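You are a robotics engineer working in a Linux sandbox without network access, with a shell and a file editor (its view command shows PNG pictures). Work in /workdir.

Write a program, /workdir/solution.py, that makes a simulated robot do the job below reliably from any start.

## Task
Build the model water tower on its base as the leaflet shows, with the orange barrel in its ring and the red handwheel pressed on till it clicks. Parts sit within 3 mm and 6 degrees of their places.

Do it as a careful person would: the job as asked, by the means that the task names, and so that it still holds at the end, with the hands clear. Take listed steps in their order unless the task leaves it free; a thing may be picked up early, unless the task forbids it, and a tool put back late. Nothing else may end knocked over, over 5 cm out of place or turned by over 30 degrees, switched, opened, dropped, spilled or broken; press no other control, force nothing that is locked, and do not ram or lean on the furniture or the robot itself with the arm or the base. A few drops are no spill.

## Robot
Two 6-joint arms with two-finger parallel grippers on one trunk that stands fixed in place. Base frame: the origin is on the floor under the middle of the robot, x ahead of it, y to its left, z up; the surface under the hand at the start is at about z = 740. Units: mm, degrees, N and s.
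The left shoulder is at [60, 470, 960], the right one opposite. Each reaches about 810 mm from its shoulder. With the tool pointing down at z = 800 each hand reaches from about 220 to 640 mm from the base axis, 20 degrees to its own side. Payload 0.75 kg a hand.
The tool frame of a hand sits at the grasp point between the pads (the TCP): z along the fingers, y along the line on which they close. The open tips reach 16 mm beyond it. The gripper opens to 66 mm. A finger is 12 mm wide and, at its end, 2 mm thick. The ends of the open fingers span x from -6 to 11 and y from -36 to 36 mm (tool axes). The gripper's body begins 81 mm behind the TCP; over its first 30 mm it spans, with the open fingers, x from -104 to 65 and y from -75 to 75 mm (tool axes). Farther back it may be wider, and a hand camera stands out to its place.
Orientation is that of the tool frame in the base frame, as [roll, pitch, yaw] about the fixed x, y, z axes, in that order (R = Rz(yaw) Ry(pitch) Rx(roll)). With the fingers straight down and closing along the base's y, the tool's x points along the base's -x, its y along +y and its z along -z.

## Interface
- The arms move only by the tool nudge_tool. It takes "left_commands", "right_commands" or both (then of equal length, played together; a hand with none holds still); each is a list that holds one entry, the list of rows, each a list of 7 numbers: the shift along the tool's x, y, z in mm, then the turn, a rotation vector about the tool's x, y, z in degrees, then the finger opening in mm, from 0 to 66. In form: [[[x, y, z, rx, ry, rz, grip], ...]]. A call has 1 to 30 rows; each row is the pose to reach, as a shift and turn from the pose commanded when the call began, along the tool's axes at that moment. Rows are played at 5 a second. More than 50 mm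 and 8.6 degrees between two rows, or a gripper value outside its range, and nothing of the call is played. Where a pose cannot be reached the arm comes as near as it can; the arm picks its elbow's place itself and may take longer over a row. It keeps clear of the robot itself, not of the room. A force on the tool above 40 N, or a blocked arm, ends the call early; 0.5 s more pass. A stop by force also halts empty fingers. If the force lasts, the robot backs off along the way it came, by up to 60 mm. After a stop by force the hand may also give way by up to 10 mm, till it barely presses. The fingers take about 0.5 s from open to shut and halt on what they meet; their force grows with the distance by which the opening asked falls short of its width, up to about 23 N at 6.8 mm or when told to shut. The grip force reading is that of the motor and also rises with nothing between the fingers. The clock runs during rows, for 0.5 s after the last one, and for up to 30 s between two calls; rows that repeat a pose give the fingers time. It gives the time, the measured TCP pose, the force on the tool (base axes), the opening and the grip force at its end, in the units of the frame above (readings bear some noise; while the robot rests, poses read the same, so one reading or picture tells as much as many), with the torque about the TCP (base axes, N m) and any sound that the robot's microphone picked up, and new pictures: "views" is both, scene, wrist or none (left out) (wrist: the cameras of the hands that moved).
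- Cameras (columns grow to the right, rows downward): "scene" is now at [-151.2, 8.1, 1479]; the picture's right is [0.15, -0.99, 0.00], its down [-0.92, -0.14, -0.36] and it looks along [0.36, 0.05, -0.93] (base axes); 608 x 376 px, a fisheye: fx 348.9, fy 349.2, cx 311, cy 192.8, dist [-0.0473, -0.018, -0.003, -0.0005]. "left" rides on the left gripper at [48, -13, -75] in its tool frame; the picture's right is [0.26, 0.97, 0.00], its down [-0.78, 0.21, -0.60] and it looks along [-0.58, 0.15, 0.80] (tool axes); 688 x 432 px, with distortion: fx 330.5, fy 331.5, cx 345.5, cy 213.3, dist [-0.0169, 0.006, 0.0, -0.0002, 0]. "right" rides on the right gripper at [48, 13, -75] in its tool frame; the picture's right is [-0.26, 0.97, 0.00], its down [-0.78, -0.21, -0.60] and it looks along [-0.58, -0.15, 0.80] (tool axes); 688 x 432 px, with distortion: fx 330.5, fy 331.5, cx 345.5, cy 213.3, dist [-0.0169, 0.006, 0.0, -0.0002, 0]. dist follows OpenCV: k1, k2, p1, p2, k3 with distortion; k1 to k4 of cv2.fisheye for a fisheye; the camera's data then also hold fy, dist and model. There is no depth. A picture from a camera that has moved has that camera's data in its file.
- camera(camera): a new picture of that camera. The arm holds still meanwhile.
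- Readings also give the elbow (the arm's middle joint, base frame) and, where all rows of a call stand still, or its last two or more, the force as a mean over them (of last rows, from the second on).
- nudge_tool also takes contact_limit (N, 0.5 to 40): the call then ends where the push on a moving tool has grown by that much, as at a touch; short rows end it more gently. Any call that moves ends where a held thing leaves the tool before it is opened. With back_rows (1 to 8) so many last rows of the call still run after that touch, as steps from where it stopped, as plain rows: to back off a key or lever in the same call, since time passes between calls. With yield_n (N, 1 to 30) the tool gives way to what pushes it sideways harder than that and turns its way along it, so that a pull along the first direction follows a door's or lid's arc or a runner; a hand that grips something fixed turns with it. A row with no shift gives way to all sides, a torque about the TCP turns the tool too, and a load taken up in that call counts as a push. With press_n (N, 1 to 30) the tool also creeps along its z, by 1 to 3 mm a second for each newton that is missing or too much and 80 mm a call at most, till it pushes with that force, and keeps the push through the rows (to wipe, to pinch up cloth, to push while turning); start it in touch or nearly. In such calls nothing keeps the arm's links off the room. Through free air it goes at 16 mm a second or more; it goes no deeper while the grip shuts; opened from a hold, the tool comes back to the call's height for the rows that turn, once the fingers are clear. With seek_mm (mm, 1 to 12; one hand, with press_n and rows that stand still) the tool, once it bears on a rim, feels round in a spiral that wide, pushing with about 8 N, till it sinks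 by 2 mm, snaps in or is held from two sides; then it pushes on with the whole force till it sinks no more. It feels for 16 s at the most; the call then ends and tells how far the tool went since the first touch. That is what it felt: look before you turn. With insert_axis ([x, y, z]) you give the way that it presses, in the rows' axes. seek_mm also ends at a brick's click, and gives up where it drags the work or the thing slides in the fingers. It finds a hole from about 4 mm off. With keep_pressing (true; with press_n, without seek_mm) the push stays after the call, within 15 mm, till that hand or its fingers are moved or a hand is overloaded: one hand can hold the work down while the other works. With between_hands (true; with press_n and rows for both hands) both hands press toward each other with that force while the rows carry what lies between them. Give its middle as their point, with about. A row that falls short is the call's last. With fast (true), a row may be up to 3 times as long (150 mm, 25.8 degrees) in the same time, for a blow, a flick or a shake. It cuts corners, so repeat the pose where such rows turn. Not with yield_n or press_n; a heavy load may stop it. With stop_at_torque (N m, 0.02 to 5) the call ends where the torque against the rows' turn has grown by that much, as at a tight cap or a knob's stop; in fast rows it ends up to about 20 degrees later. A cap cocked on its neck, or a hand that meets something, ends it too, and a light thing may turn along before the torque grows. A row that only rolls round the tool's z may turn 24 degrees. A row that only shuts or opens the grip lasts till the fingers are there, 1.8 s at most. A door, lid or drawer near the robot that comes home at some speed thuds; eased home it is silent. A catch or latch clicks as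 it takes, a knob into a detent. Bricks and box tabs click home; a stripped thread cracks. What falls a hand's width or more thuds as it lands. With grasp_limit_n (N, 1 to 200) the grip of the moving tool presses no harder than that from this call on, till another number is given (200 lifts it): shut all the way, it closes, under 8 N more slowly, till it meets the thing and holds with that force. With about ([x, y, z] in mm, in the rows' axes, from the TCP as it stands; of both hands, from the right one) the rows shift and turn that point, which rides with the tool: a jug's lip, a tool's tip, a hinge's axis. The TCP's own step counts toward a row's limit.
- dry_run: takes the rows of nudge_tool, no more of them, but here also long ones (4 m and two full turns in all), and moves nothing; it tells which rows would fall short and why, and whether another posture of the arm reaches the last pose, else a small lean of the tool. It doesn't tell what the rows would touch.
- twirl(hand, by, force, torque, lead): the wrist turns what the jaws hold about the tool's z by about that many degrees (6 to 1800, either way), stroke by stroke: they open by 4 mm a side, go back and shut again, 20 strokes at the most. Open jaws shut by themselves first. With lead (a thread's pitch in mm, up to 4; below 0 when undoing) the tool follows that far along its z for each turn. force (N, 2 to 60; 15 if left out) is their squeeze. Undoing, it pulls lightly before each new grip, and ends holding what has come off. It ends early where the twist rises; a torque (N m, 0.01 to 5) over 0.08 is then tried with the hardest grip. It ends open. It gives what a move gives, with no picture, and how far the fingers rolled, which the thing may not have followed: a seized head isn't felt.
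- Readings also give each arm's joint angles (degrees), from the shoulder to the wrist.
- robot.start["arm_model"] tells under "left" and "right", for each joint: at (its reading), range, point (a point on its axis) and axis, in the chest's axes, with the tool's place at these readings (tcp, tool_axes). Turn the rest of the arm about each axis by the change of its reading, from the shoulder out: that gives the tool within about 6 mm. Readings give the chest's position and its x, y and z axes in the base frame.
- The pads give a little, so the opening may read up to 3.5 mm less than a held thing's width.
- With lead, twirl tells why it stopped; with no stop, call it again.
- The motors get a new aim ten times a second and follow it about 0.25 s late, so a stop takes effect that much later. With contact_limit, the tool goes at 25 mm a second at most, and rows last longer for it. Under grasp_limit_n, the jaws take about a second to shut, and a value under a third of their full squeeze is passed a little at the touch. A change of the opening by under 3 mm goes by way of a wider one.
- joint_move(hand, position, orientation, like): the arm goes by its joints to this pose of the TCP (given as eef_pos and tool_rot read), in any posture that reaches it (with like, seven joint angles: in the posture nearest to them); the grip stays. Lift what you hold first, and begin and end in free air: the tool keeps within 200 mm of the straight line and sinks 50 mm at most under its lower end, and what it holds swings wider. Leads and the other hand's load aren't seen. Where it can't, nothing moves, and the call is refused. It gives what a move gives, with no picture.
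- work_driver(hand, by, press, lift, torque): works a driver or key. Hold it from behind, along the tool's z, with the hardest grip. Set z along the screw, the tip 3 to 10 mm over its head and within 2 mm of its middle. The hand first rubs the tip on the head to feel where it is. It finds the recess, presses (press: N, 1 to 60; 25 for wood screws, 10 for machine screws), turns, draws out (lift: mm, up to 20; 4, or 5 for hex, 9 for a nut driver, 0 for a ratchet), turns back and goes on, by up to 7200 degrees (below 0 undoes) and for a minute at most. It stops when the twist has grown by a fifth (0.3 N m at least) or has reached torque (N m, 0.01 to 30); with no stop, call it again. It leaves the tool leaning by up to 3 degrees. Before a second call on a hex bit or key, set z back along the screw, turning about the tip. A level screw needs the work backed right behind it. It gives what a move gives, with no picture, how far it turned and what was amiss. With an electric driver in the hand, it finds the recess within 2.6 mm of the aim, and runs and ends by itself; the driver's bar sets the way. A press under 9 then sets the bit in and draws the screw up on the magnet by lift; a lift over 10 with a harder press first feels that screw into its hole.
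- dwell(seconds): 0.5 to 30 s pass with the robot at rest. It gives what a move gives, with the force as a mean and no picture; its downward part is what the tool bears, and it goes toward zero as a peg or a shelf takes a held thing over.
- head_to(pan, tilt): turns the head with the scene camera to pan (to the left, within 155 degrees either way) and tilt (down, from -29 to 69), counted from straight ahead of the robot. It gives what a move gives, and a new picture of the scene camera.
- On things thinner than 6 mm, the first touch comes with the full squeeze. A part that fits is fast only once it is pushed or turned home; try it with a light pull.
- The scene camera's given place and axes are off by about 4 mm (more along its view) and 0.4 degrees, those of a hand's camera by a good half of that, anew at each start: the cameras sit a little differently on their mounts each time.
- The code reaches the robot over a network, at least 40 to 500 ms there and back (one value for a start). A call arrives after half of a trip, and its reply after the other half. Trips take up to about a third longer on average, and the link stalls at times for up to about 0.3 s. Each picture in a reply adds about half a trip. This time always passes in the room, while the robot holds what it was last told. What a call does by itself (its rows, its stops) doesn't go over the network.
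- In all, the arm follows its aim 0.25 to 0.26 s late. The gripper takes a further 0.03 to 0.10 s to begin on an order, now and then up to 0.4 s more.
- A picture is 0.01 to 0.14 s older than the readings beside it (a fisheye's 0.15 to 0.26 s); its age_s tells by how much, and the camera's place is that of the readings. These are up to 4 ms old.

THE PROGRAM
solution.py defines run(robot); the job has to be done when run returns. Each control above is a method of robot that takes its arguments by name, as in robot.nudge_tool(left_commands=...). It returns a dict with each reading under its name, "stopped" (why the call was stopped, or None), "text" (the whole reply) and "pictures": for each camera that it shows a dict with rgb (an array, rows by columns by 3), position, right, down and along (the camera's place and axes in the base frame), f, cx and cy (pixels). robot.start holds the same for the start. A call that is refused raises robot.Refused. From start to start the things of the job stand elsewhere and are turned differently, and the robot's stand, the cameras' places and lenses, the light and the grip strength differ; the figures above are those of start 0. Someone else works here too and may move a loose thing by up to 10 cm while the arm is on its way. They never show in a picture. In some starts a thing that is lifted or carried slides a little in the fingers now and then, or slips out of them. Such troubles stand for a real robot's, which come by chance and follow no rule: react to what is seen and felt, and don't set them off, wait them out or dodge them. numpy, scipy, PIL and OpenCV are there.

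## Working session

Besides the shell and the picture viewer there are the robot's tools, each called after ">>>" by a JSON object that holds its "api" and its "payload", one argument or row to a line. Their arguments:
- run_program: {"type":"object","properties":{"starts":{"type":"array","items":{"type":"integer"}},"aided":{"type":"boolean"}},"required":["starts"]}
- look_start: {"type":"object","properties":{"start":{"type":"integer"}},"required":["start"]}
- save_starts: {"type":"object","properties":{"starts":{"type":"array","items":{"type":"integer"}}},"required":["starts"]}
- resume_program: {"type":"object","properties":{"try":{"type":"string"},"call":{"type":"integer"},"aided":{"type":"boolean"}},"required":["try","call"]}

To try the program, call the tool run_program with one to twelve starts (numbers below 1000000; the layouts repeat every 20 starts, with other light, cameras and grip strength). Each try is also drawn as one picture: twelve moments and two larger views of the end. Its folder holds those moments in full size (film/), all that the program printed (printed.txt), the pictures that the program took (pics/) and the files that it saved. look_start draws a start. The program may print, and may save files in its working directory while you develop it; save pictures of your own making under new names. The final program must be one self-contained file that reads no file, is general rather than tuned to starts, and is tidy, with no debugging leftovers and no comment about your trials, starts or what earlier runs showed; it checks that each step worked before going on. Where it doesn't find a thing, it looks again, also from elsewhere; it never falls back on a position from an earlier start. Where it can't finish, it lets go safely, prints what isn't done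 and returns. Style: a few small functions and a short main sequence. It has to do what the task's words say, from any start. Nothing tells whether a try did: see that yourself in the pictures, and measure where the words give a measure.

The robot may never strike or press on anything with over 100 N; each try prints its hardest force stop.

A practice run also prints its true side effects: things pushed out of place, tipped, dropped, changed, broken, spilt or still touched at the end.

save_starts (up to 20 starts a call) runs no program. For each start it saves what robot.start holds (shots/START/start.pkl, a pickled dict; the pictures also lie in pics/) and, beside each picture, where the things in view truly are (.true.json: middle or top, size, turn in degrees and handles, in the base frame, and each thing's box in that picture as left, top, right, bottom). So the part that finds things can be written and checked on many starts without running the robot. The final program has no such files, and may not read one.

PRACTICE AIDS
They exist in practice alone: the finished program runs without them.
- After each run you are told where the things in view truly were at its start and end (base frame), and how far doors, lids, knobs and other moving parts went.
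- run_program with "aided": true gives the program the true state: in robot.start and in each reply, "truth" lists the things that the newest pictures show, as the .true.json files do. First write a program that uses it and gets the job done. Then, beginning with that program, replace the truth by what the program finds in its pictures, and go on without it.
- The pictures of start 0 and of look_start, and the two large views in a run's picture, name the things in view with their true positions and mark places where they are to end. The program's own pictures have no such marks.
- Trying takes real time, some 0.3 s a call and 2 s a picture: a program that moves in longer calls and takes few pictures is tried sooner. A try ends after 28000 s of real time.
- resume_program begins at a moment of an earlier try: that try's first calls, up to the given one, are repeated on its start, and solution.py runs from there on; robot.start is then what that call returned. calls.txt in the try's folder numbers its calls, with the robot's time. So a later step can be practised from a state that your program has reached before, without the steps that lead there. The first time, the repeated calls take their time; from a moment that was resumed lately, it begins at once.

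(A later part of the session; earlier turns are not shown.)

```bash
cd /workdir/runs; for s in 45 49 51 42 44 47 48 50; do echo "== $s"; awk '/position_base/{p=1} p{print} /CHECKPOINT base/{exit}' 021_start$s/log.txt | grep -E "plan|!!|sight|SOUND|lift|by \[ ?0\. +0\. +60" | cut -c1-150; done
```

```text
== 45
 267.1 #77    plan base right lean 30 w21 from [542.2 -56.8 741.5] 169 tilt 0 to seat [520.2 -20.8 741.5] -106 0.1s
 283.7 #79     !! Lost the base is not where it should be
 287.6 #81     sight 081_right base 0.39[0.67, 0.58, 1.0]@[591, -73, 742] 0.39[0.67, 0.58, 1.0]@[591, -73, 742] 0.39[0.67, 0.58, 1.0]@[591, -73, 742] 
 298.3 #84     sight 084_left base 0.47[0.74, 0.63, 1.0]@[588, -74, 739] 0.47[0.74, 0.63, 1.0]@[588, -74, 739] 0.46[0.73, 0.63, 1.0]@[588, -74, 739] 1
 298.3 #84    plan base right lean 40 w21 from [589.9 -73.7 740.4] 166 tilt 0 to seat [520.2 -20.8 741.5] -106 0.0s
 320.4 #94     lift right base 60
 325.3 #96      !! Trouble the right arm was stopped: stopped in row 13 (right hand): the arm was blocked; the commanded pose is now the measured one
 328.4 #98       !! Trouble the right arm was stopped: stopped in row 4 (right hand): the arm was blocked; the commanded pose is now the measured one
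 333.2 #101    !! Trouble the right arm was stopped: stopped in row 13 (right hand): the arm was blocked; the commanded pose is now the measured one
 338.0 #104     sight 104_right base 0.35[0.65, 0.54, 1.0]@[579, -83, 741] 0.35[0.65, 0.54, 1.0]@[579, -83, 741] 0.34[0.62, 0.56, 1.0]@[579, -84, 742]
 349.2 #107     sight 107_left base 0.44[0.74, 0.6, 1.0]@[581, -85, 742] 0.44[0.74, 0.6, 1.0]@[581, -85, 742] 0.44[0.74, 0.6, 1.0]@[581, -85, 742] 1.4
 349.2 #107    plan base right lean 40 w21 from [579.9 -84.1 741.4] 165 tilt 0 to seat [520.2 -20.8 741.5] -106 0.1s
 371.5 #117     lift right base 60
 376.0 #119      !! Trouble the right arm was stopped: stopped in row 12 (right hand): the arm was blocked; the commanded pose is now the measured one
 379.0 #121       !! Trouble the right arm was stopped: stopped in row 4 (right hand): the arm was blocked; the commanded pose is now the measured one
 383.9 #124    !! Trouble the right arm was stopped: stopped in row 12 (right hand): the arm was blocked; the commanded pose is now the measured one
 388.7 #127     sight 127_right base 0.39[0.66, 0.59, 1.0]@[569, -93, 741] 0.39[0.66, 0.59, 1.0]@[569, -93, 741] 0.36[0.61, 0.59, 1.0]@[569, -94, 741]
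 399.8 #130     sight 130_left base 0.46[0.74, 0.62, 1.0]@[569, -94, 742] 0.46[0.74, 0.62, 1.0]@[569, -94, 742] 0.46[0.74, 0.62, 1.0]@[569, -94, 742] 
 399.8 #130    plan base right lean 50 w21 from [569.4 -93.8 740.9] 167 tilt 0 to seat [520.2 -20.8 741.5] -106 0.1s
 420.3 #140     lift right base 60
 424.7 #142      !! Trouble the right arm was stopped: stopped in row 12 (right hand): the arm was blocked; the commanded pose is now the measured one
 427.8 #144       !! Trouble the right arm was stopped: stopped in row 4 (right hand): the arm was blocked; the commanded pose is now the measured one
 432.8 #147    !! Trouble the right arm was stopped: stopped in row 12 (right hand): the arm was blocked; the commanded pose is now the measured one
 437.9 #150     sight 150_right base 0.41[0.69, 0.6, 1.0]@[558, -103, 740] 0.41[0.69, 0.6, 1.0]@[558, -103, 740] 0.41[0.69, 0.6, 1.0]@[558, -103, 740]
 446.7 #152     sight 152_right base 0.40[0.68, 0.59, 1.0]@[556, -103, 740] 0.40[0.68, 0.59, 1.0]@[556, -103, 740] 0.40[0.68, 0.59, 1.0]@[557, -102, 7
== 49
 253.3 #82    plan base right lean 30 w21 from [504.3 -23.3 739.9] -71 tilt 0 to seat [482.3  12.7 739.9] -84 0.1s
 285.5 #91     lift right base 60
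 289.6 #93      !! Trouble the right arm was stopped: stopped in row 12 (right hand): the arm was blocked; the commanded pose is now the measured one
 292.2 #95       !! Trouble the right arm was stopped: stopped in row 4 (right hand): the arm was blocked; the commanded pose is now the measured one
 296.6 #98    !! Trouble the right arm was stopped: stopped in row 12 (right hand): the arm was blocked; the commanded pose is now the measured one
 300.6 #101     sight 101_right base 0.48[0.75, 0.64, 1.0]@[491, -34, 739] 0.48[0.75, 0.64, 1.0]@[491, -34, 739] 0.42[0.64, 0.65, 1.0]@[490, -36, 741]
 310.4 #104     sight 104_left base 0.41[0.72, 0.57, 1.0]@[492, -33, 740] 0.40[0.71, 0.57, 1.0]@[492, -33, 740] 0.40[0.71, 0.57, 1.0]@[492, -33, 740] 
 310.4 #104    plan base right lean 30 w21 from [491.  -33.6 739.4] -72 tilt 0 to seat [482.3  12.7 739.9] -84 0.1s
 328.9 #115     lift right base 60
 332.9 #117      !! Trouble the right arm was stopped: stopped in row 12 (right hand): the arm was blocked; the commanded pose is now the measured one
 335.6 #119       !! Trouble the right arm was stopped: stopped in row 4 (right hand): the arm was blocked; the commanded pose is now the measured one
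 340.0 #122    !! Trouble the right arm was stopped: stopped in row 12 (right hand): the arm was blocked; the commanded pose is now the measured one
 344.0 #125     sight 125_right base 0.40[0.77, 0.52, 1.0]@[480, -47, 740] 0.40[0.77, 0.52, 1.0]@[480, -47, 740] 0.34[0.65, 0.53, 1.0]@[479, -47, 740]
 349.8 #127     sight 127_right base 0.47[0.74, 0.63, 1.0]@[479, -46, 740] 0.47[0.74, 0.63, 1.0]@[479, -46, 740] 0.29[0.52, 0.56, 1.0]@[479, -46, 740]
 349.8 #127    plan base right lean 30 w21 from [479.4 -46.4 739.9] -66 tilt 0 to seat [482.3  12.7 739.9] -84 0.1s
 362.8 #136     lift right base 60
 367.2 #138      !! Trouble the right arm was stopped: stopped in row 13 (right hand): the arm was blocked; the commanded pose is now the measured one
 369.9 #140       !! Trouble the right arm was stopped: stopped in row 4 (right hand): the arm was blocked; the commanded pose is now the measured one
 374.3 #143    !! Trouble the right arm was stopped: stopped in row 13 (right hand): the arm was blocked; the commanded pose is now the measured one
 377.5 #146     sight 146_right base 0.48[0.74, 0.65, 1.0]@[466, -56, 740] 0.48[0.74, 0.65, 1.0]@[466, -56, 740] 0.44[0.67, 0.65, 1.0]@[465, -57, 741]
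 382.9 #148     sight 148_left base 0.46[0.75, 0.62, 1.0]@[466, -56, 740] 0.46[0.75, 0.62, 1.0]@[466, -56, 740] 0.27[0.55, 0.49, 1.0]@[466, -56, 740] 
 382.9 #148    plan base right lean 30 w21 from [466.  -56.2 740.1] -65 tilt 0 to seat [482.3  12.7 739.9] -84 0.1s
 397.9 #158     lift right base 60
 402.2 #160      !! Trouble the right arm was stopped: stopped in row 13 (right hand): the arm was blocked; the commanded pose is now the measured one
 405.0 #162       !! Trouble the right arm was stopped: stopped in row 4 (right hand): the arm was blocked; the commanded pose is now the measured one
 409.4 #165    !! Trouble the right arm was stopped: stopped in row 13 (right hand): the arm was blocked; the commanded pose is now the measured one
 413.9 #168     sight 168_right base 0.47[0.74, 0.64, 1.0]@[451, -66, 740] 0.47[0.74, 0.64, 1.0]@[451, -66, 740] 0.36[0.56, 0.65, 1.0]@[450, -68, 740]
 424.0 #171     sight 171_left base 0.47[0.75, 0.62, 1.0]@[451, -66, 740] 0.47[0.75, 0.62, 1.0]@[451, -66, 740] 0.47[0.75, 0.62, 1.0]@[451, -66, 740] 
== 51
 324.3 #109    plan base right lean 30 w21 from [545.8 -52.6 740.2] -175 tilt 0 to seat [523.8 -16.6 740.2] -149 0.1s
 357.1 #118     lift right base 60
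 361.2 #120      !! Trouble the right arm was stopped: stopped in row 13 (right hand): the arm was blocked; the commanded pose is now the measured one
 363.8 #122       !! Trouble the right arm was stopped: stopped in row 4 (right hand): the arm was blocked; the commanded pose is now the measured one
 368.0 #125    !! Trouble the right arm was stopped: stopped in row 13 (right hand): the arm was blocked; the commanded pose is now the measured one
 372.0 #128     sight 128_right base 0.44[0.7, 0.63, 1.0]@[535, -64, 741] 0.44[0.7, 0.63, 1.0]@[535, -64, 741] 0.44[0.7, 0.63, 1.0]@[535, -64, 741] 1.
 381.8 #131     sight 131_left base 0.41[0.74, 0.56, 1.0]@[533, -65, 740] 0.41[0.74, 0.56, 1.0]@[533, -65, 740] 0.41[0.74, 0.56, 1.0]@[533, -65, 740] 
 381.8 #131    plan base right lean 30 w21 from [533.9 -64.5 740.2] -176 tilt 0 to seat [523.8 -16.6 740.2] -149 0.1s
 399.6 #141     lift right base 60
 403.5 #143      !! Trouble the right arm was stopped: stopped in row 12 (right hand): the arm was blocked; the commanded pose is now the measured one
 405.9 #145       !! Trouble the right arm was stopped: stopped in row 4 (right hand): the arm was blocked; the commanded pose is now the measured one
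 410.1 #148    !! Trouble the right arm was stopped: stopped in row 12 (right hand): the arm was blocked; the commanded pose is now the measured one
 413.5 #151     sight 151_right base 0.45[0.72, 0.63, 1.0]@[522, -76, 740] 0.45[0.72, 0.63, 1.0]@[522, -76, 740] 0.27[0.45, 0.6, 1.0]@[520, -77, 740] 
 418.2 #153     sight 153_right base 0.42[0.74, 0.57, 1.0]@[522, -77, 740] 0.42[0.74, 0.57, 1.0]@[522, -77, 740] 0.42[0.74, 0.57, 1.0]@[522, -77, 740]
 418.2 #153    plan base right lean 30 w21 from [521.6 -76.7 740. ] -177 tilt 0 to seat [523.8 -16.6 740.2] -149 0.1s
 430.5 #162     lift right base 60
 434.4 #164      !! Trouble the right arm was stopped: stopped in row 12 (right hand): the arm was blocked; the commanded pose is now the measured one
 437.0 #166       !! Trouble the right arm was stopped: stopped in row 4 (right hand): the arm was blocked; the commanded pose is now the measured one
 441.1 #169    !! Trouble the right arm was stopped: stopped in row 12 (right hand): the arm was blocked; the commanded pose is now the measured one
 444.6 #172     sight 172_right base 0.44[0.71, 0.62, 1.0]@[510, -89, 740] 0.44[0.71, 0.62, 1.0]@[510, -89, 740] 0.27[0.44, 0.61, 1.0]@[508, -90, 741]
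 449.3 #174     sight 174_right base 0.42[0.74, 0.56, 1.0]@[510, -89, 740] 0.42[0.74, 0.56, 1.0]@[510, -89, 740] 0.42[0.74, 0.56, 1.0]@[510, -89, 740]
 449.3 #174    plan base right lean 40 w21 from [509.7 -88.9 740. ] -178 tilt 0 to seat [523.8 -16.6 740.2] -149 0.1s
 462.7 #183     lift right base 60
 466.8 #185      !! Trouble the right arm was stopped: stopped in row 13 (right hand): the arm was blocked; the commanded pose is now the measured one
 469.4 #187       !! Trouble the right arm was stopped: stopped in row 4 (right hand): the arm was blocked; the commanded pose is now the measured one
 473.5 #190    !! Trouble the right arm was stopped: stopped in row 13 (right hand): the arm was blocked; the commanded pose is now the measured one
 477.6 #193     sight 193_right base 0.48[0.72, 0.66, 1.0]@[498, -102, 740] 0.48[0.72, 0.66, 1.0]@[498, -102, 740] 0.41[0.63, 0.64, 1.0]@[497, -102, 7
 483.1 #195     sight 195_right base 0.42[0.74, 0.57, 1.0]@[498, -102, 740] 0.42[0.74, 0.57, 1.0]@[498, -102, 740] 0.41[0.73, 0.57, 1.0]@[498, -101, 7
== 42
 258.1 #74    plan base right lean 10 w21 from [511.8 -95.1 738. ] -179 tilt 0 to seat [489.8 -59.1 738. ] -153 0.1s
 300.0 #84     lift right base 60
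 305.1 #86      !! Trouble the right arm was stopped: stopped in row 13 (right hand): the arm was blocked; the commanded pose is now the measured one
 308.2 #88       !! Trouble the right arm was stopped: stopped in row 4 (right hand): the arm was blocked; the commanded pose is now the measured one
 313.5 #91    !! Trouble the right arm was stopped: stopped in row 13 (right hand): the arm was blocked; the commanded pose is now the measured one
 317.2 #94     sight 094_right base 0.43[0.68, 0.63, 1.0]@[495, -106, 738] 0.43[0.68, 0.63, 1.0]@[495, -106, 738] 0.43[0.68, 0.63, 1.0]@[495, -106, 73
 323.5 #96     sight 096_right base 0.40[0.69, 0.58, 1.0]@[494, -107, 738] 0.40[0.69, 0.58, 1.0]@[494, -107, 738] 0.40[0.69, 0.58, 1.0]@[494, -107, 73
 323.5 #96    plan base right lean 20 w21 from [ 494.3 -106.9  738.3] 175 tilt 0 to seat [489.8 -59.1 738. ] -153 0.1s
 339.8 #105     lift right base 60
 344.5 #107      !! Trouble the right arm was stopped: stopped in row 13 (right hand): the arm was blocked; the commanded pose is now the measured one
 347.7 #109       !! Trouble the right arm was stopped: stopped in row 4 (right hand): the arm was blocked; the commanded pose is now the measured one
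 353.1 #112    !! Trouble the right arm was stopped: stopped in row 13 (right hand): the arm was blocked; the commanded pose is now the measured one
 357.4 #115     sight 115_right base 0.41[0.7, 0.58, 1.0]@[477, -122, 738] 0.41[0.7, 0.58, 1.0]@[477, -122, 738] 0.40[0.69, 0.58, 1.0]@[477, -122, 738
 364.5 #117     sight 117_left base 0.47[0.7, 0.67, 1.0]@[475, -122, 739] 0.47[0.7, 0.67, 1.0]@[475, -122, 739] 0.47[0.7, 0.67, 1.0]@[475, -122, 739] 
 364.5 #117    plan base right lean 20 w21 from [ 476.8 -121.8  738. ] 174 tilt 0 to seat [489.8 -59.1 738. ] -153 0.1s
 386.5 #128     lift right base 60
 390.1 #129      slide right by [ 0.  0. 60.] miss [ -4.4  -5.7 -20.6] [-1.5  1.7  0. ] F[  0.4  -0.1 -10.8] w20.9
 413.3 #144     sight 144_right base 0.39[0.64, 0.61, 1.0]@[489, -58, 738] 0.39[0.64, 0.61, 1.0]@[489, -58, 739] 0.39[0.64, 0.61, 1.0]@[489, -58, 739]
 423.3 #147     sight 147_left base 0.41[0.73, 0.56, 1.0]@[489, -57, 738] 0.41[0.73, 0.56, 1.0]@[489, -57, 738] 0.22[0.49, 0.45, 1.0]@[489, -57, 738] 
== 44
 236.3 #72    plan base right lean 30 w21 from [495.4  -0.9 739.7] -9 tilt 0 to seat [410.4  17.1 739.7] 46 0.2s
 277.0 #81     lift right base 60
 281.7 #83      !! Trouble the right arm was stopped: stopped in row 13 (right hand): the arm was blocked; the commanded pose is now the measured one
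 285.1 #85       !! Trouble the right arm was stopped: stopped in row 4 (right hand): the arm was blocked; the commanded pose is now the measured one
 290.2 #88    !! Trouble the right arm was stopped: stopped in row 13 (right hand): the arm was blocked; the commanded pose is now the measured one
 294.8 #91     sight 091_right base 0.46[0.73, 0.63, 1.0]@[483, -13, 739] 0.46[0.73, 0.63, 1.0]@[483, -13, 739] 0.37[0.59, 0.63, 1.0]@[482, -13, 740] 
 302.6 #93     sight 093_left base 0.49[0.74, 0.67, 1.0]@[483, -12, 740] 0.49[0.74, 0.66, 1.0]@[483, -12, 740] 0.49[0.74, 0.66, 1.0]@[483, -12, 740] 1
 302.6 #93    plan base right lean 20 w21 from [483.  -12.5 739.3] -1 tilt 0 to seat [410.4  17.1 739.7] 46 0.1s
 323.9 #104     lift right base 60
 328.8 #106      !! Trouble the right arm was stopped: stopped in row 13 (right hand): the arm was blocked; the commanded pose is now the measured one
 349.5 #120     sight 120_right base 0.46[0.74, 0.62, 1.0]@[481, -14, 739] 0.46[0.74, 0.62, 1.0]@[481, -14, 739] 0.46[0.73, 0.63, 1.0]@[481, -14, 739]
 357.2 #122     sight 122_left base 0.49[0.74, 0.67, 1.0]@[480, -14, 739] 0.49[0.74, 0.67, 1.0]@[480, -14, 739] 0.49[0.74, 0.67, 1.0]@[480, -14, 739] 
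 357.2 #122    plan base right lean 30 w21 from [480.6 -13.9 739.4] -1 tilt 0 to seat [410.4  17.1 739.7] 46 0.2s
 380.1 #134     lift right base 60
 384.6 #136      !! Trouble the right arm was stopped: stopped in row 12 (right hand): the arm was blocked; the commanded pose is now the measured one
 397.9 #144     !! Trouble the right arm was stopped: stopped in row 4 (right hand): the force on the tool passed its limit at 44 N (the readings are 
 402.9 #147    !! Trouble the right arm was stopped: stopped in row 12 (right hand): the arm was blocked; the commanded pose is now the measured one
 407.0 #150     sight 150_right base 0.46[0.75, 0.62, 1.0]@[476, -18, 739] 0.46[0.75, 0.62, 1.0]@[476, -18, 739] 0.46[0.75, 0.62, 1.0]@[476, -18, 739]
 418.6 #153     sight 153_left base 0.49[0.72, 0.68, 1.0]@[476, -18, 740] 0.49[0.72, 0.68, 1.0]@[476, -18, 740] 0.49[0.72, 0.68, 1.0]@[476, -18, 740] 
 418.6 #153    plan base right lean 30 w21 from [476.1 -17.9 739.4] -6 tilt 0 to seat [410.4  17.1 739.7] 46 0.1s
 444.6 #164     lift right base 60
 449.3 #166      !! Trouble the right arm was stopped: stopped in row 12 (right hand): the arm was blocked; the commanded pose is now the measured one
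 452.4 #168       !! Trouble the right arm was stopped: stopped in row 4 (right hand): the arm was blocked; the commanded pose is now the measured one
 457.5 #171    !! Trouble the right arm was stopped: stopped in row 12 (right hand): the arm was blocked; the commanded pose is now the measured one
 462.2 #174     sight 174_right base 0.43[0.7, 0.61, 1.0]@[465, -31, 739] 0.39[0.63, 0.62, 1.0]@[465, -31, 739] 0.22[0.45, 0.48, 1.0]@[465, -31, 739] 
 474.7 #177     sight 177_left base 0.48[0.77, 0.62, 1.0]@[465, -30, 739] 0.48[0.77, 0.62, 1.0]@[465, -30, 739] 0.48[0.77, 0.62, 1.0]@[465, -30, 739] 
== 47
 241.3 #78    plan base left lean 40 w21 from [548.8  -8.5 739.6] -87 tilt 0 to seat [526.8   9.5 739.6] -113 0.1s
 263.3 #87     lift left base 60
 267.3 #89      !! Trouble the left arm was stopped: stopped in row 12 (left hand): the arm was blocked; the commanded pose is now the measured one
 269.8 #91       !! Trouble the left arm was stopped: stopped in row 4 (left hand): the arm was blocked; the commanded pose is now the measured one
 274.1 #94    !! Trouble the left arm was stopped: stopped in row 12 (left hand): the arm was blocked; the commanded pose is now the measured one
 281.8 #97     sight 097_right base 0.45[0.7, 0.64, 1.0]@[538, 2, 740] 0.45[0.69, 0.65, 1.0]@[538, 2, 740] 0.45[0.69, 0.65, 1.0]@[538, 2, 740] 1.6s
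 294.5 #101     sight 101_left base 0.45[0.78, 0.57, 1.0]@[538, 1, 739] 0.45[0.78, 0.57, 1.0]@[538, 1, 739] 0.45[0.78, 0.57, 1.0]@[538, 1, 739] 1.4s
 294.5 #101    plan base left lean 30 w21 from [538.1   1.6 739.6] -84 tilt 0 to seat [526.8   9.5 739.6] -113 0.1s
 306.9 #110     lift left base 60
 311.0 #112      !! Trouble the left arm was stopped: stopped in row 12 (left hand): the arm was blocked; the commanded pose is now the measured one
 313.5 #114       !! Trouble the left arm was stopped: stopped in row 4 (left hand): the arm was blocked; the commanded pose is now the measured one
 317.7 #117    !! Trouble the left arm was stopped: stopped in row 12 (left hand): the arm was blocked; the commanded pose is now the measured one
 321.0 #120     sight 120_left base 0.45[0.77, 0.59, 1.0]@[527, 13, 739] 0.45[0.77, 0.59, 1.0]@[527, 13, 739] 0.45[0.77, 0.59, 1.0]@[527, 13, 739] 1.2
 329.9 #123     sight 123_right base 0.39[0.66, 0.59, 1.0]@[527, 14, 740] 0.39[0.66, 0.59, 1.0]@[527, 14, 740] 0.39[0.66, 0.59, 1.0]@[527, 14, 740] 1.
 329.9 #123    plan base left lean 30 w21 from [527.2  13.7 739.5] -84 tilt 0 to seat [526.8   9.5 739.6] -113 0.1s
 347.6 #134     lift left base 60
 351.6 #136      !! Trouble the left arm was stopped: stopped in row 12 (left hand): the arm was blocked; the commanded pose is now the measured one
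 354.0 #138       !! Trouble the left arm was stopped: stopped in row 4 (left hand): the arm was blocked; the commanded pose is now the measured one
 358.2 #141    !! Trouble the left arm was stopped: stopped in row 12 (left hand): the arm was blocked; the commanded pose is now the measured one
 361.7 #144     sight 144_left base 0.46[0.76, 0.61, 1.0]@[515, 23, 739] 0.46[0.75, 0.61, 1.0]@[515, 23, 739] 0.46[0.75, 0.61, 1.0]@[515, 23, 739] 1.5
 371.0 #147     sight 147_right base 0.37[0.66, 0.55, 1.0]@[515, 23, 739] 0.36[0.66, 0.55, 1.0]@[515, 23, 739] 0.36[0.66, 0.55, 1.0]@[515, 23, 739] 1.
 371.0 #147    plan base left lean 30 w21 from [515.2  23.3 739.3] -83 tilt 0 to seat [526.8   9.5 739.6] -113 0.1s
 389.3 #158     lift left base 60
 393.2 #160      !! Trouble the left arm was stopped: stopped in row 12 (left hand): the arm was blocked; the commanded pose is now the measured one
 395.7 #162       !! Trouble the left arm was stopped: stopped in row 4 (left hand): the arm was blocked; the commanded pose is now the measured one
 399.8 #165    !! Trouble the left arm was stopped: stopped in row 12 (left hand): the arm was blocked; the commanded pose is now the measured one
 403.7 #168     sight 168_left base 0.51[0.78, 0.65, 1.0]@[502, 35, 739] 0.50[0.78, 0.65, 1.0]@[502, 35, 739] 0.42[0.65, 0.65, 1.0]@[502, 36, 740] 1.4
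 412.3 #171     sight 171_right base 0.38[0.65, 0.58, 1.0]@[503, 35, 740] 0.38[0.65, 0.58, 1.0]@[503, 35, 740] 0.38[0.65, 0.58, 1.0]@[503, 35, 740] 1.
== 48
 238.3 #78    plan base left lean 20 w21 from [483.6  10.7 739.1] 21 tilt 0 to seat [441.6  10.7 739.1] 34 0.1s
 269.4 #87     lift left base 60
 273.8 #89      !! Trouble the left arm was stopped: stopped in row 13 (left hand): the arm was blocked; the commanded pose is now the measured one
 276.5 #91       !! Trouble the left arm was stopped: stopped in row 4 (left hand): the arm was blocked; the commanded pose is now the measured one
 280.6 #94    !! Trouble the left arm was stopped: stopped in row 13 (left hand): the arm was blocked; the commanded pose is now the measured one
 283.7 #97     sight 097_left base 0.43[0.7, 0.61, 1.0]@[470, 24, 739] 0.43[0.7, 0.61, 1.0]@[470, 24, 739] 0.37[0.6, 0.62, 1.0]@[470, 25, 740] 1.4s
 288.8 #99     sight 099_right base 0.46[0.71, 0.64, 1.0]@[470, 24, 740] 0.45[0.71, 0.64, 1.0]@[470, 24, 740] 0.45[0.71, 0.64, 1.0]@[470, 24, 740] 1.3
 288.8 #99    plan base left lean 20 w21 from [470.   24.  739.3] 18 tilt 0 to seat [441.6  10.7 739.1] 34 0.1s
 302.6 #109     lift left base 60
 306.9 #111      !! Trouble the left arm was stopped: stopped in row 13 (left hand): the arm was blocked; the commanded pose is now the measured one
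 309.6 #113       !! Trouble the left arm was stopped: stopped in row 4 (left hand): the arm was blocked; the commanded pose is now the measured one
 313.7 #116    !! Trouble the left arm was stopped: stopped in row 13 (left hand): the arm was blocked; the commanded pose is now the measured one
 317.2 #119     sight 119_left base 0.43[0.68, 0.63, 1.0]@[459, 37, 739] 0.43[0.68, 0.63, 1.0]@[459, 37, 739] 0.43[0.68, 0.63, 1.0]@[459, 37, 739] 1.4
 326.9 #122     sight 122_right base 0.44[0.7, 0.62, 1.0]@[458, 37, 739] 0.44[0.7, 0.62, 1.0]@[458, 37, 739] 0.22[0.5, 0.44, 1.0]@[458, 37, 739] 1.2s
 326.9 #122    plan base left lean 20 w21 from [458.5  36.9 739.4] 23 tilt 0 to seat [441.6  10.7 739.1] 34 0.1s
 343.7 #132     lift left base 60
 348.0 #134      !! Trouble the left arm was stopped: stopped in row 13 (left hand): the arm was blocked; the commanded pose is now the measured one
 350.5 #136       !! Trouble the left arm was stopped: stopped in row 4 (left hand): the arm was blocked; the commanded pose is now the measured one
 354.7 #139    !! Trouble the left arm was stopped: stopped in row 13 (left hand): the arm was blocked; the commanded pose is now the measured one
 358.3 #142     sight 142_left base 0.45[0.71, 0.64, 1.0]@[448, 50, 740] 0.45[0.71, 0.64, 1.0]@[448, 50, 740] 0.45[0.71, 0.64, 1.0]@[448, 50, 740] 1.4
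 368.0 #145     sight 145_right base 0.48[0.73, 0.66, 1.0]@[447, 51, 740] 0.48[0.73, 0.66, 1.0]@[447, 51, 740] 0.48[0.73, 0.66, 1.0]@[447, 51, 740] 1.
 368.0 #145    plan base left lean 20 w21 from [447.8  50.5 739.6] 17 tilt 0 to seat [441.6  10.7 739.1] 34 0.1s
 384.5 #156     lift left base 60
 388.7 #158      !! Trouble the left arm was stopped: stopped in row 13 (left hand): the arm was blocked; the commanded pose is now the measured one
 391.3 #160       !! Trouble the left arm was stopped: stopped in row 4 (left hand): the arm was blocked; the commanded pose is now the measured one
 395.4 #163    !! Trouble the left arm was stopped: stopped in row 13 (left hand): the arm was blocked; the commanded pose is now the measured one
 398.8 #166     sight 166_left base 0.42[0.7, 0.6, 1.0]@[434, 62, 739] 0.42[0.7, 0.6, 1.0]@[434, 62, 739] 0.34[0.57, 0.61, 1.0]@[434, 63, 740] 1.3s
 403.8 #168     sight 168_right base 0.44[0.71, 0.62, 1.0]@[434, 61, 740] 0.44[0.71, 0.62, 1.0]@[434, 61, 740] 0.44[0.71, 0.62, 1.0]@[434, 61, 740] 1.
== 50
 241.8 #74    plan base right lean 0 w21 from [461.6 -93.2 739.3] -89 tilt 0 to seat [439.6 -57.2 739.3] -115 0.2s
 283.9 #83     lift right base 60
 288.3 #85      !! Trouble the right arm was stopped: stopped in row 12 (right hand): the arm was blocked; the commanded pose is now the measured one
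 291.1 #87       !! Trouble the right arm was stopped: stopped in row 4 (right hand): the arm was blocked; the commanded pose is now the measured one
 295.8 #90    !! Trouble the right arm was stopped: stopped in row 12 (right hand): the arm was blocked; the commanded pose is now the measured one
 299.5 #93     sight 093_right base 0.35[0.71, 0.5, 1.0]@[447, -106, 739] 0.35[0.71, 0.5, 1.0]@[447, -106, 739] 0.25[0.5, 0.51, 0.99]@[446, -107, 740]
 304.7 #95     sight 095_right base 0.39[0.73, 0.54, 1.0]@[448, -106, 739] 0.39[0.73, 0.54, 1.0]@[448, -106, 739] 0.24[0.5, 0.49, 1.0]@[448, -106, 739
 304.7 #95    plan base right lean 10 w21 from [ 447.6 -105.8  739.2] -93 tilt 0 to seat [439.6 -57.2 739.3] -115 0.2s
 323.2 #106     lift right base 60
 326.5 #107      slide right by [ 0.  0. 60.] miss [ -4.4  -5.4 -16.5] [-1.6  1.3 -0. ] F[  0.1  -0.8 -11.2] w20.8
 345.9 #122     sight 122_right base 0.45[0.74, 0.61, 1.0]@[439, -59, 739] 0.45[0.74, 0.61, 1.0]@[439, -59, 739] 0.45[0.74, 0.61, 1.0]@[439, -59, 739]
 356.6 #125     sight 125_left base 0.46[0.75, 0.61, 1.0]@[438, -59, 739] 0.46[0.75, 0.61, 1.0]@[438, -59, 740] 0.46[0.75, 0.61, 1.0]@[438, -59, 740] 
```

```bash
cd /workdir/runs; awk '/position_base/{p=1} p{print} /CHECKPOINT base/{exit}' 021_start45/log.txt | cut -c1-170 | head -60
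```

```text
 267.1 #77  position_base
 267.1 #77   transfer base 0.0
 267.1 #77    plan base right lean 30 w21 from [542.2 -56.8 741.5] 169 tilt 0 to seat [520.2 -20.8 741.5] -106 0.1s
 267.1 #77    pick right base [ 21 0] 60
 267.1 #77     travel right
 283.7 #79     see 079_right base False m0.09 n450 d[ 0.8  1.1 -0.1  0.  -0.  -3.4] sd[1.6 1.6 0.7 0.2 0.2 1.3] 
 283.7 #79     !! Lost the base is not where it should be
 283.7 #79   find base
 283.7 #79    confirm base
 283.7 #79     travel right
 287.6 #81     sight 081_right base 0.39[0.67, 0.58, 1.0]@[591, -73, 742] 0.39[0.67, 0.58, 1.0]@[591, -73, 742] 0.39[0.67, 0.58, 1.0]@[591, -73, 742] 1.3s
 287.6 #81     travel right
 294.3 #82     travel left
 298.3 #84     sight 084_left base 0.47[0.74, 0.63, 1.0]@[588, -74, 739] 0.47[0.74, 0.63, 1.0]@[588, -74, 739] 0.46[0.73, 0.63, 1.0]@[588, -74, 739] 1.4s
 298.3 #84     see 084_left base True m0.73 n450 d[ 3.2  1.3 -2.7 -0.2 -0.4 -0.6] sd[0.9 1.  1.  0.3 0.3 0.2] 
 298.3 #84     -> True
 298.3 #84    -> True
 298.3 #84   transfer base 0.5
 298.3 #84    plan base right lean 40 w21 from [589.9 -73.7 740.4] 166 tilt 0 to seat [520.2 -20.8 741.5] -106 0.0s
 298.3 #84    pick right base [ 21 0] 60
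 298.3 #84     travel left
 304.4 #85     travel right
 310.8 #87     see 087_right base True m0.70 n450 d[-0.4  1.9  0.2  0.2  0.  -0.4] sd[1.6 1.6 0.7 0.2 0.2 1.3] 
 313.4 #88     grip right 37 -> 37.0
 314.8 #89     slide right by [ 11.3  -2.1 -15.9] miss [-0.7 -0.1 -0.1] [-0.  -0.   0.1] F[-5.3 -6.6  2. ] w37.0
 314.8 #90     see 090_right base True m0.72 n450 d[-0.4  0.1  0.4  0.1  0.   0.1] sd[0.3 0.3 0.3 0.2 0.2 0.1] 
 316.8 #91     slide right by [ 11.9   0.1 -12.5] miss [-0.2 -0.7  1.6] [ 0.2 -0.1  0.1] F[-5.6 -5.7  2.4] w37.0
 316.8 #92     see 092_right base True m0.71 n450 d[ 0.1 -0.2  0.  -0.   0.1  0.1] sd[0.3 0.3 0.3 0.1 0.1 0.1] 
 318.8 #93     slide right by [  9.8   1.  -13.1] miss [ 0.  -0.6  1.7] [-0.1 -0.2 -0. ] F[-6.5 -6.2  1.8] w37.0
 320.4 #94     grip right 0 -> 20.7
 320.4 #94     lift right base 60
 324.3 #95      restart right
 325.3 #96      !! Trouble the right arm was stopped: stopped in row 13 (right hand): the arm was blocked; the commanded pose is now the measured one
 325.3 #96    put_down right base
 325.3 #96     carry right base
 325.3 #96      travel right
 327.3 #97       restart right
 328.4 #98       !! Trouble the right arm was stopped: stopped in row 4 (right hand): the arm was blocked; the commanded pose is now the measured one
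 328.4 #98    let_go right
 328.4 #98     relax right
 331.0 #100     grip right 31 -> 30.7
 333.2 #101     slide right by [-29.8   1.3  40.1] miss [ 0.8 -1.8 -1.8] [-0.4  0.2  0.3] F[ 6.5  6.9 -3.3] w30.7
 333.2 #101    !! Trouble the right arm was stopped: stopped in row 13 (right hand): the arm was blocked; the commanded pose is now the measured one
 333.2 #101   find base
 333.2 #101    confirm base
 333.2 #101     travel right
 338.0 #103     grip right 66 -> 65.7
 338.0 #104     sight 104_right base 0.35[0.65, 0.54, 1.0]@[579, -83, 741] 0.35[0.65, 0.54, 1.0]@[579, -83, 741] 0.34[0.62, 0.56, 1.0]@[579, -84, 742] 1.5s
 338.0 #104     travel right
 344.9 #105     travel left
 349.2 #107     sight 107_left base 0.44[0.74, 0.6, 1.0]@[581, -85, 742] 0.44[0.74, 0.6, 1.0]@[581, -85, 742] 0.44[0.74, 0.6, 1.0]@[581, -85, 742] 1.4s
 349.2 #107     see 107_left base True m0.74 n450 d[-1.8  0.6  1.3  0.2  0.3  0. ] sd[0.7 0.7 0.7 0.2 0.2 0.2] 
 349.2 #107     -> True
 349.2 #107    -> True
 349.2 #107   transfer base 1.0
 349.2 #107    plan base right lean 40 w21 from [579.9 -84.1 741.4] 165 tilt 0 to seat [520.2 -20.8 741.5] -106 0.1s
 349.2 #107    pick right base [ 21 0] 60
 349.2 #107     travel left
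 355.4 #108     travel right
 361.9 #110     see 110_right base True m0.69 n450 d[-0.   0.5 -0.8 -0.   0.  -0.1] sd[1.6 1.6 0.6 0.2 0.2 1.3] 
```

```bash
cd /workdir; wc -l dev/{geom,arm,belief,kit,vis,cell,find,plan,act}.py
```

```text
  203 dev/geom.py
  124 dev/arm.py
  102 dev/belief.py
  154 dev/kit.py
  269 dev/vis.py
  337 dev/cell.py
  212 dev/find.py
  143 dev/plan.py
  302 dev/act.py
 1846 total
```

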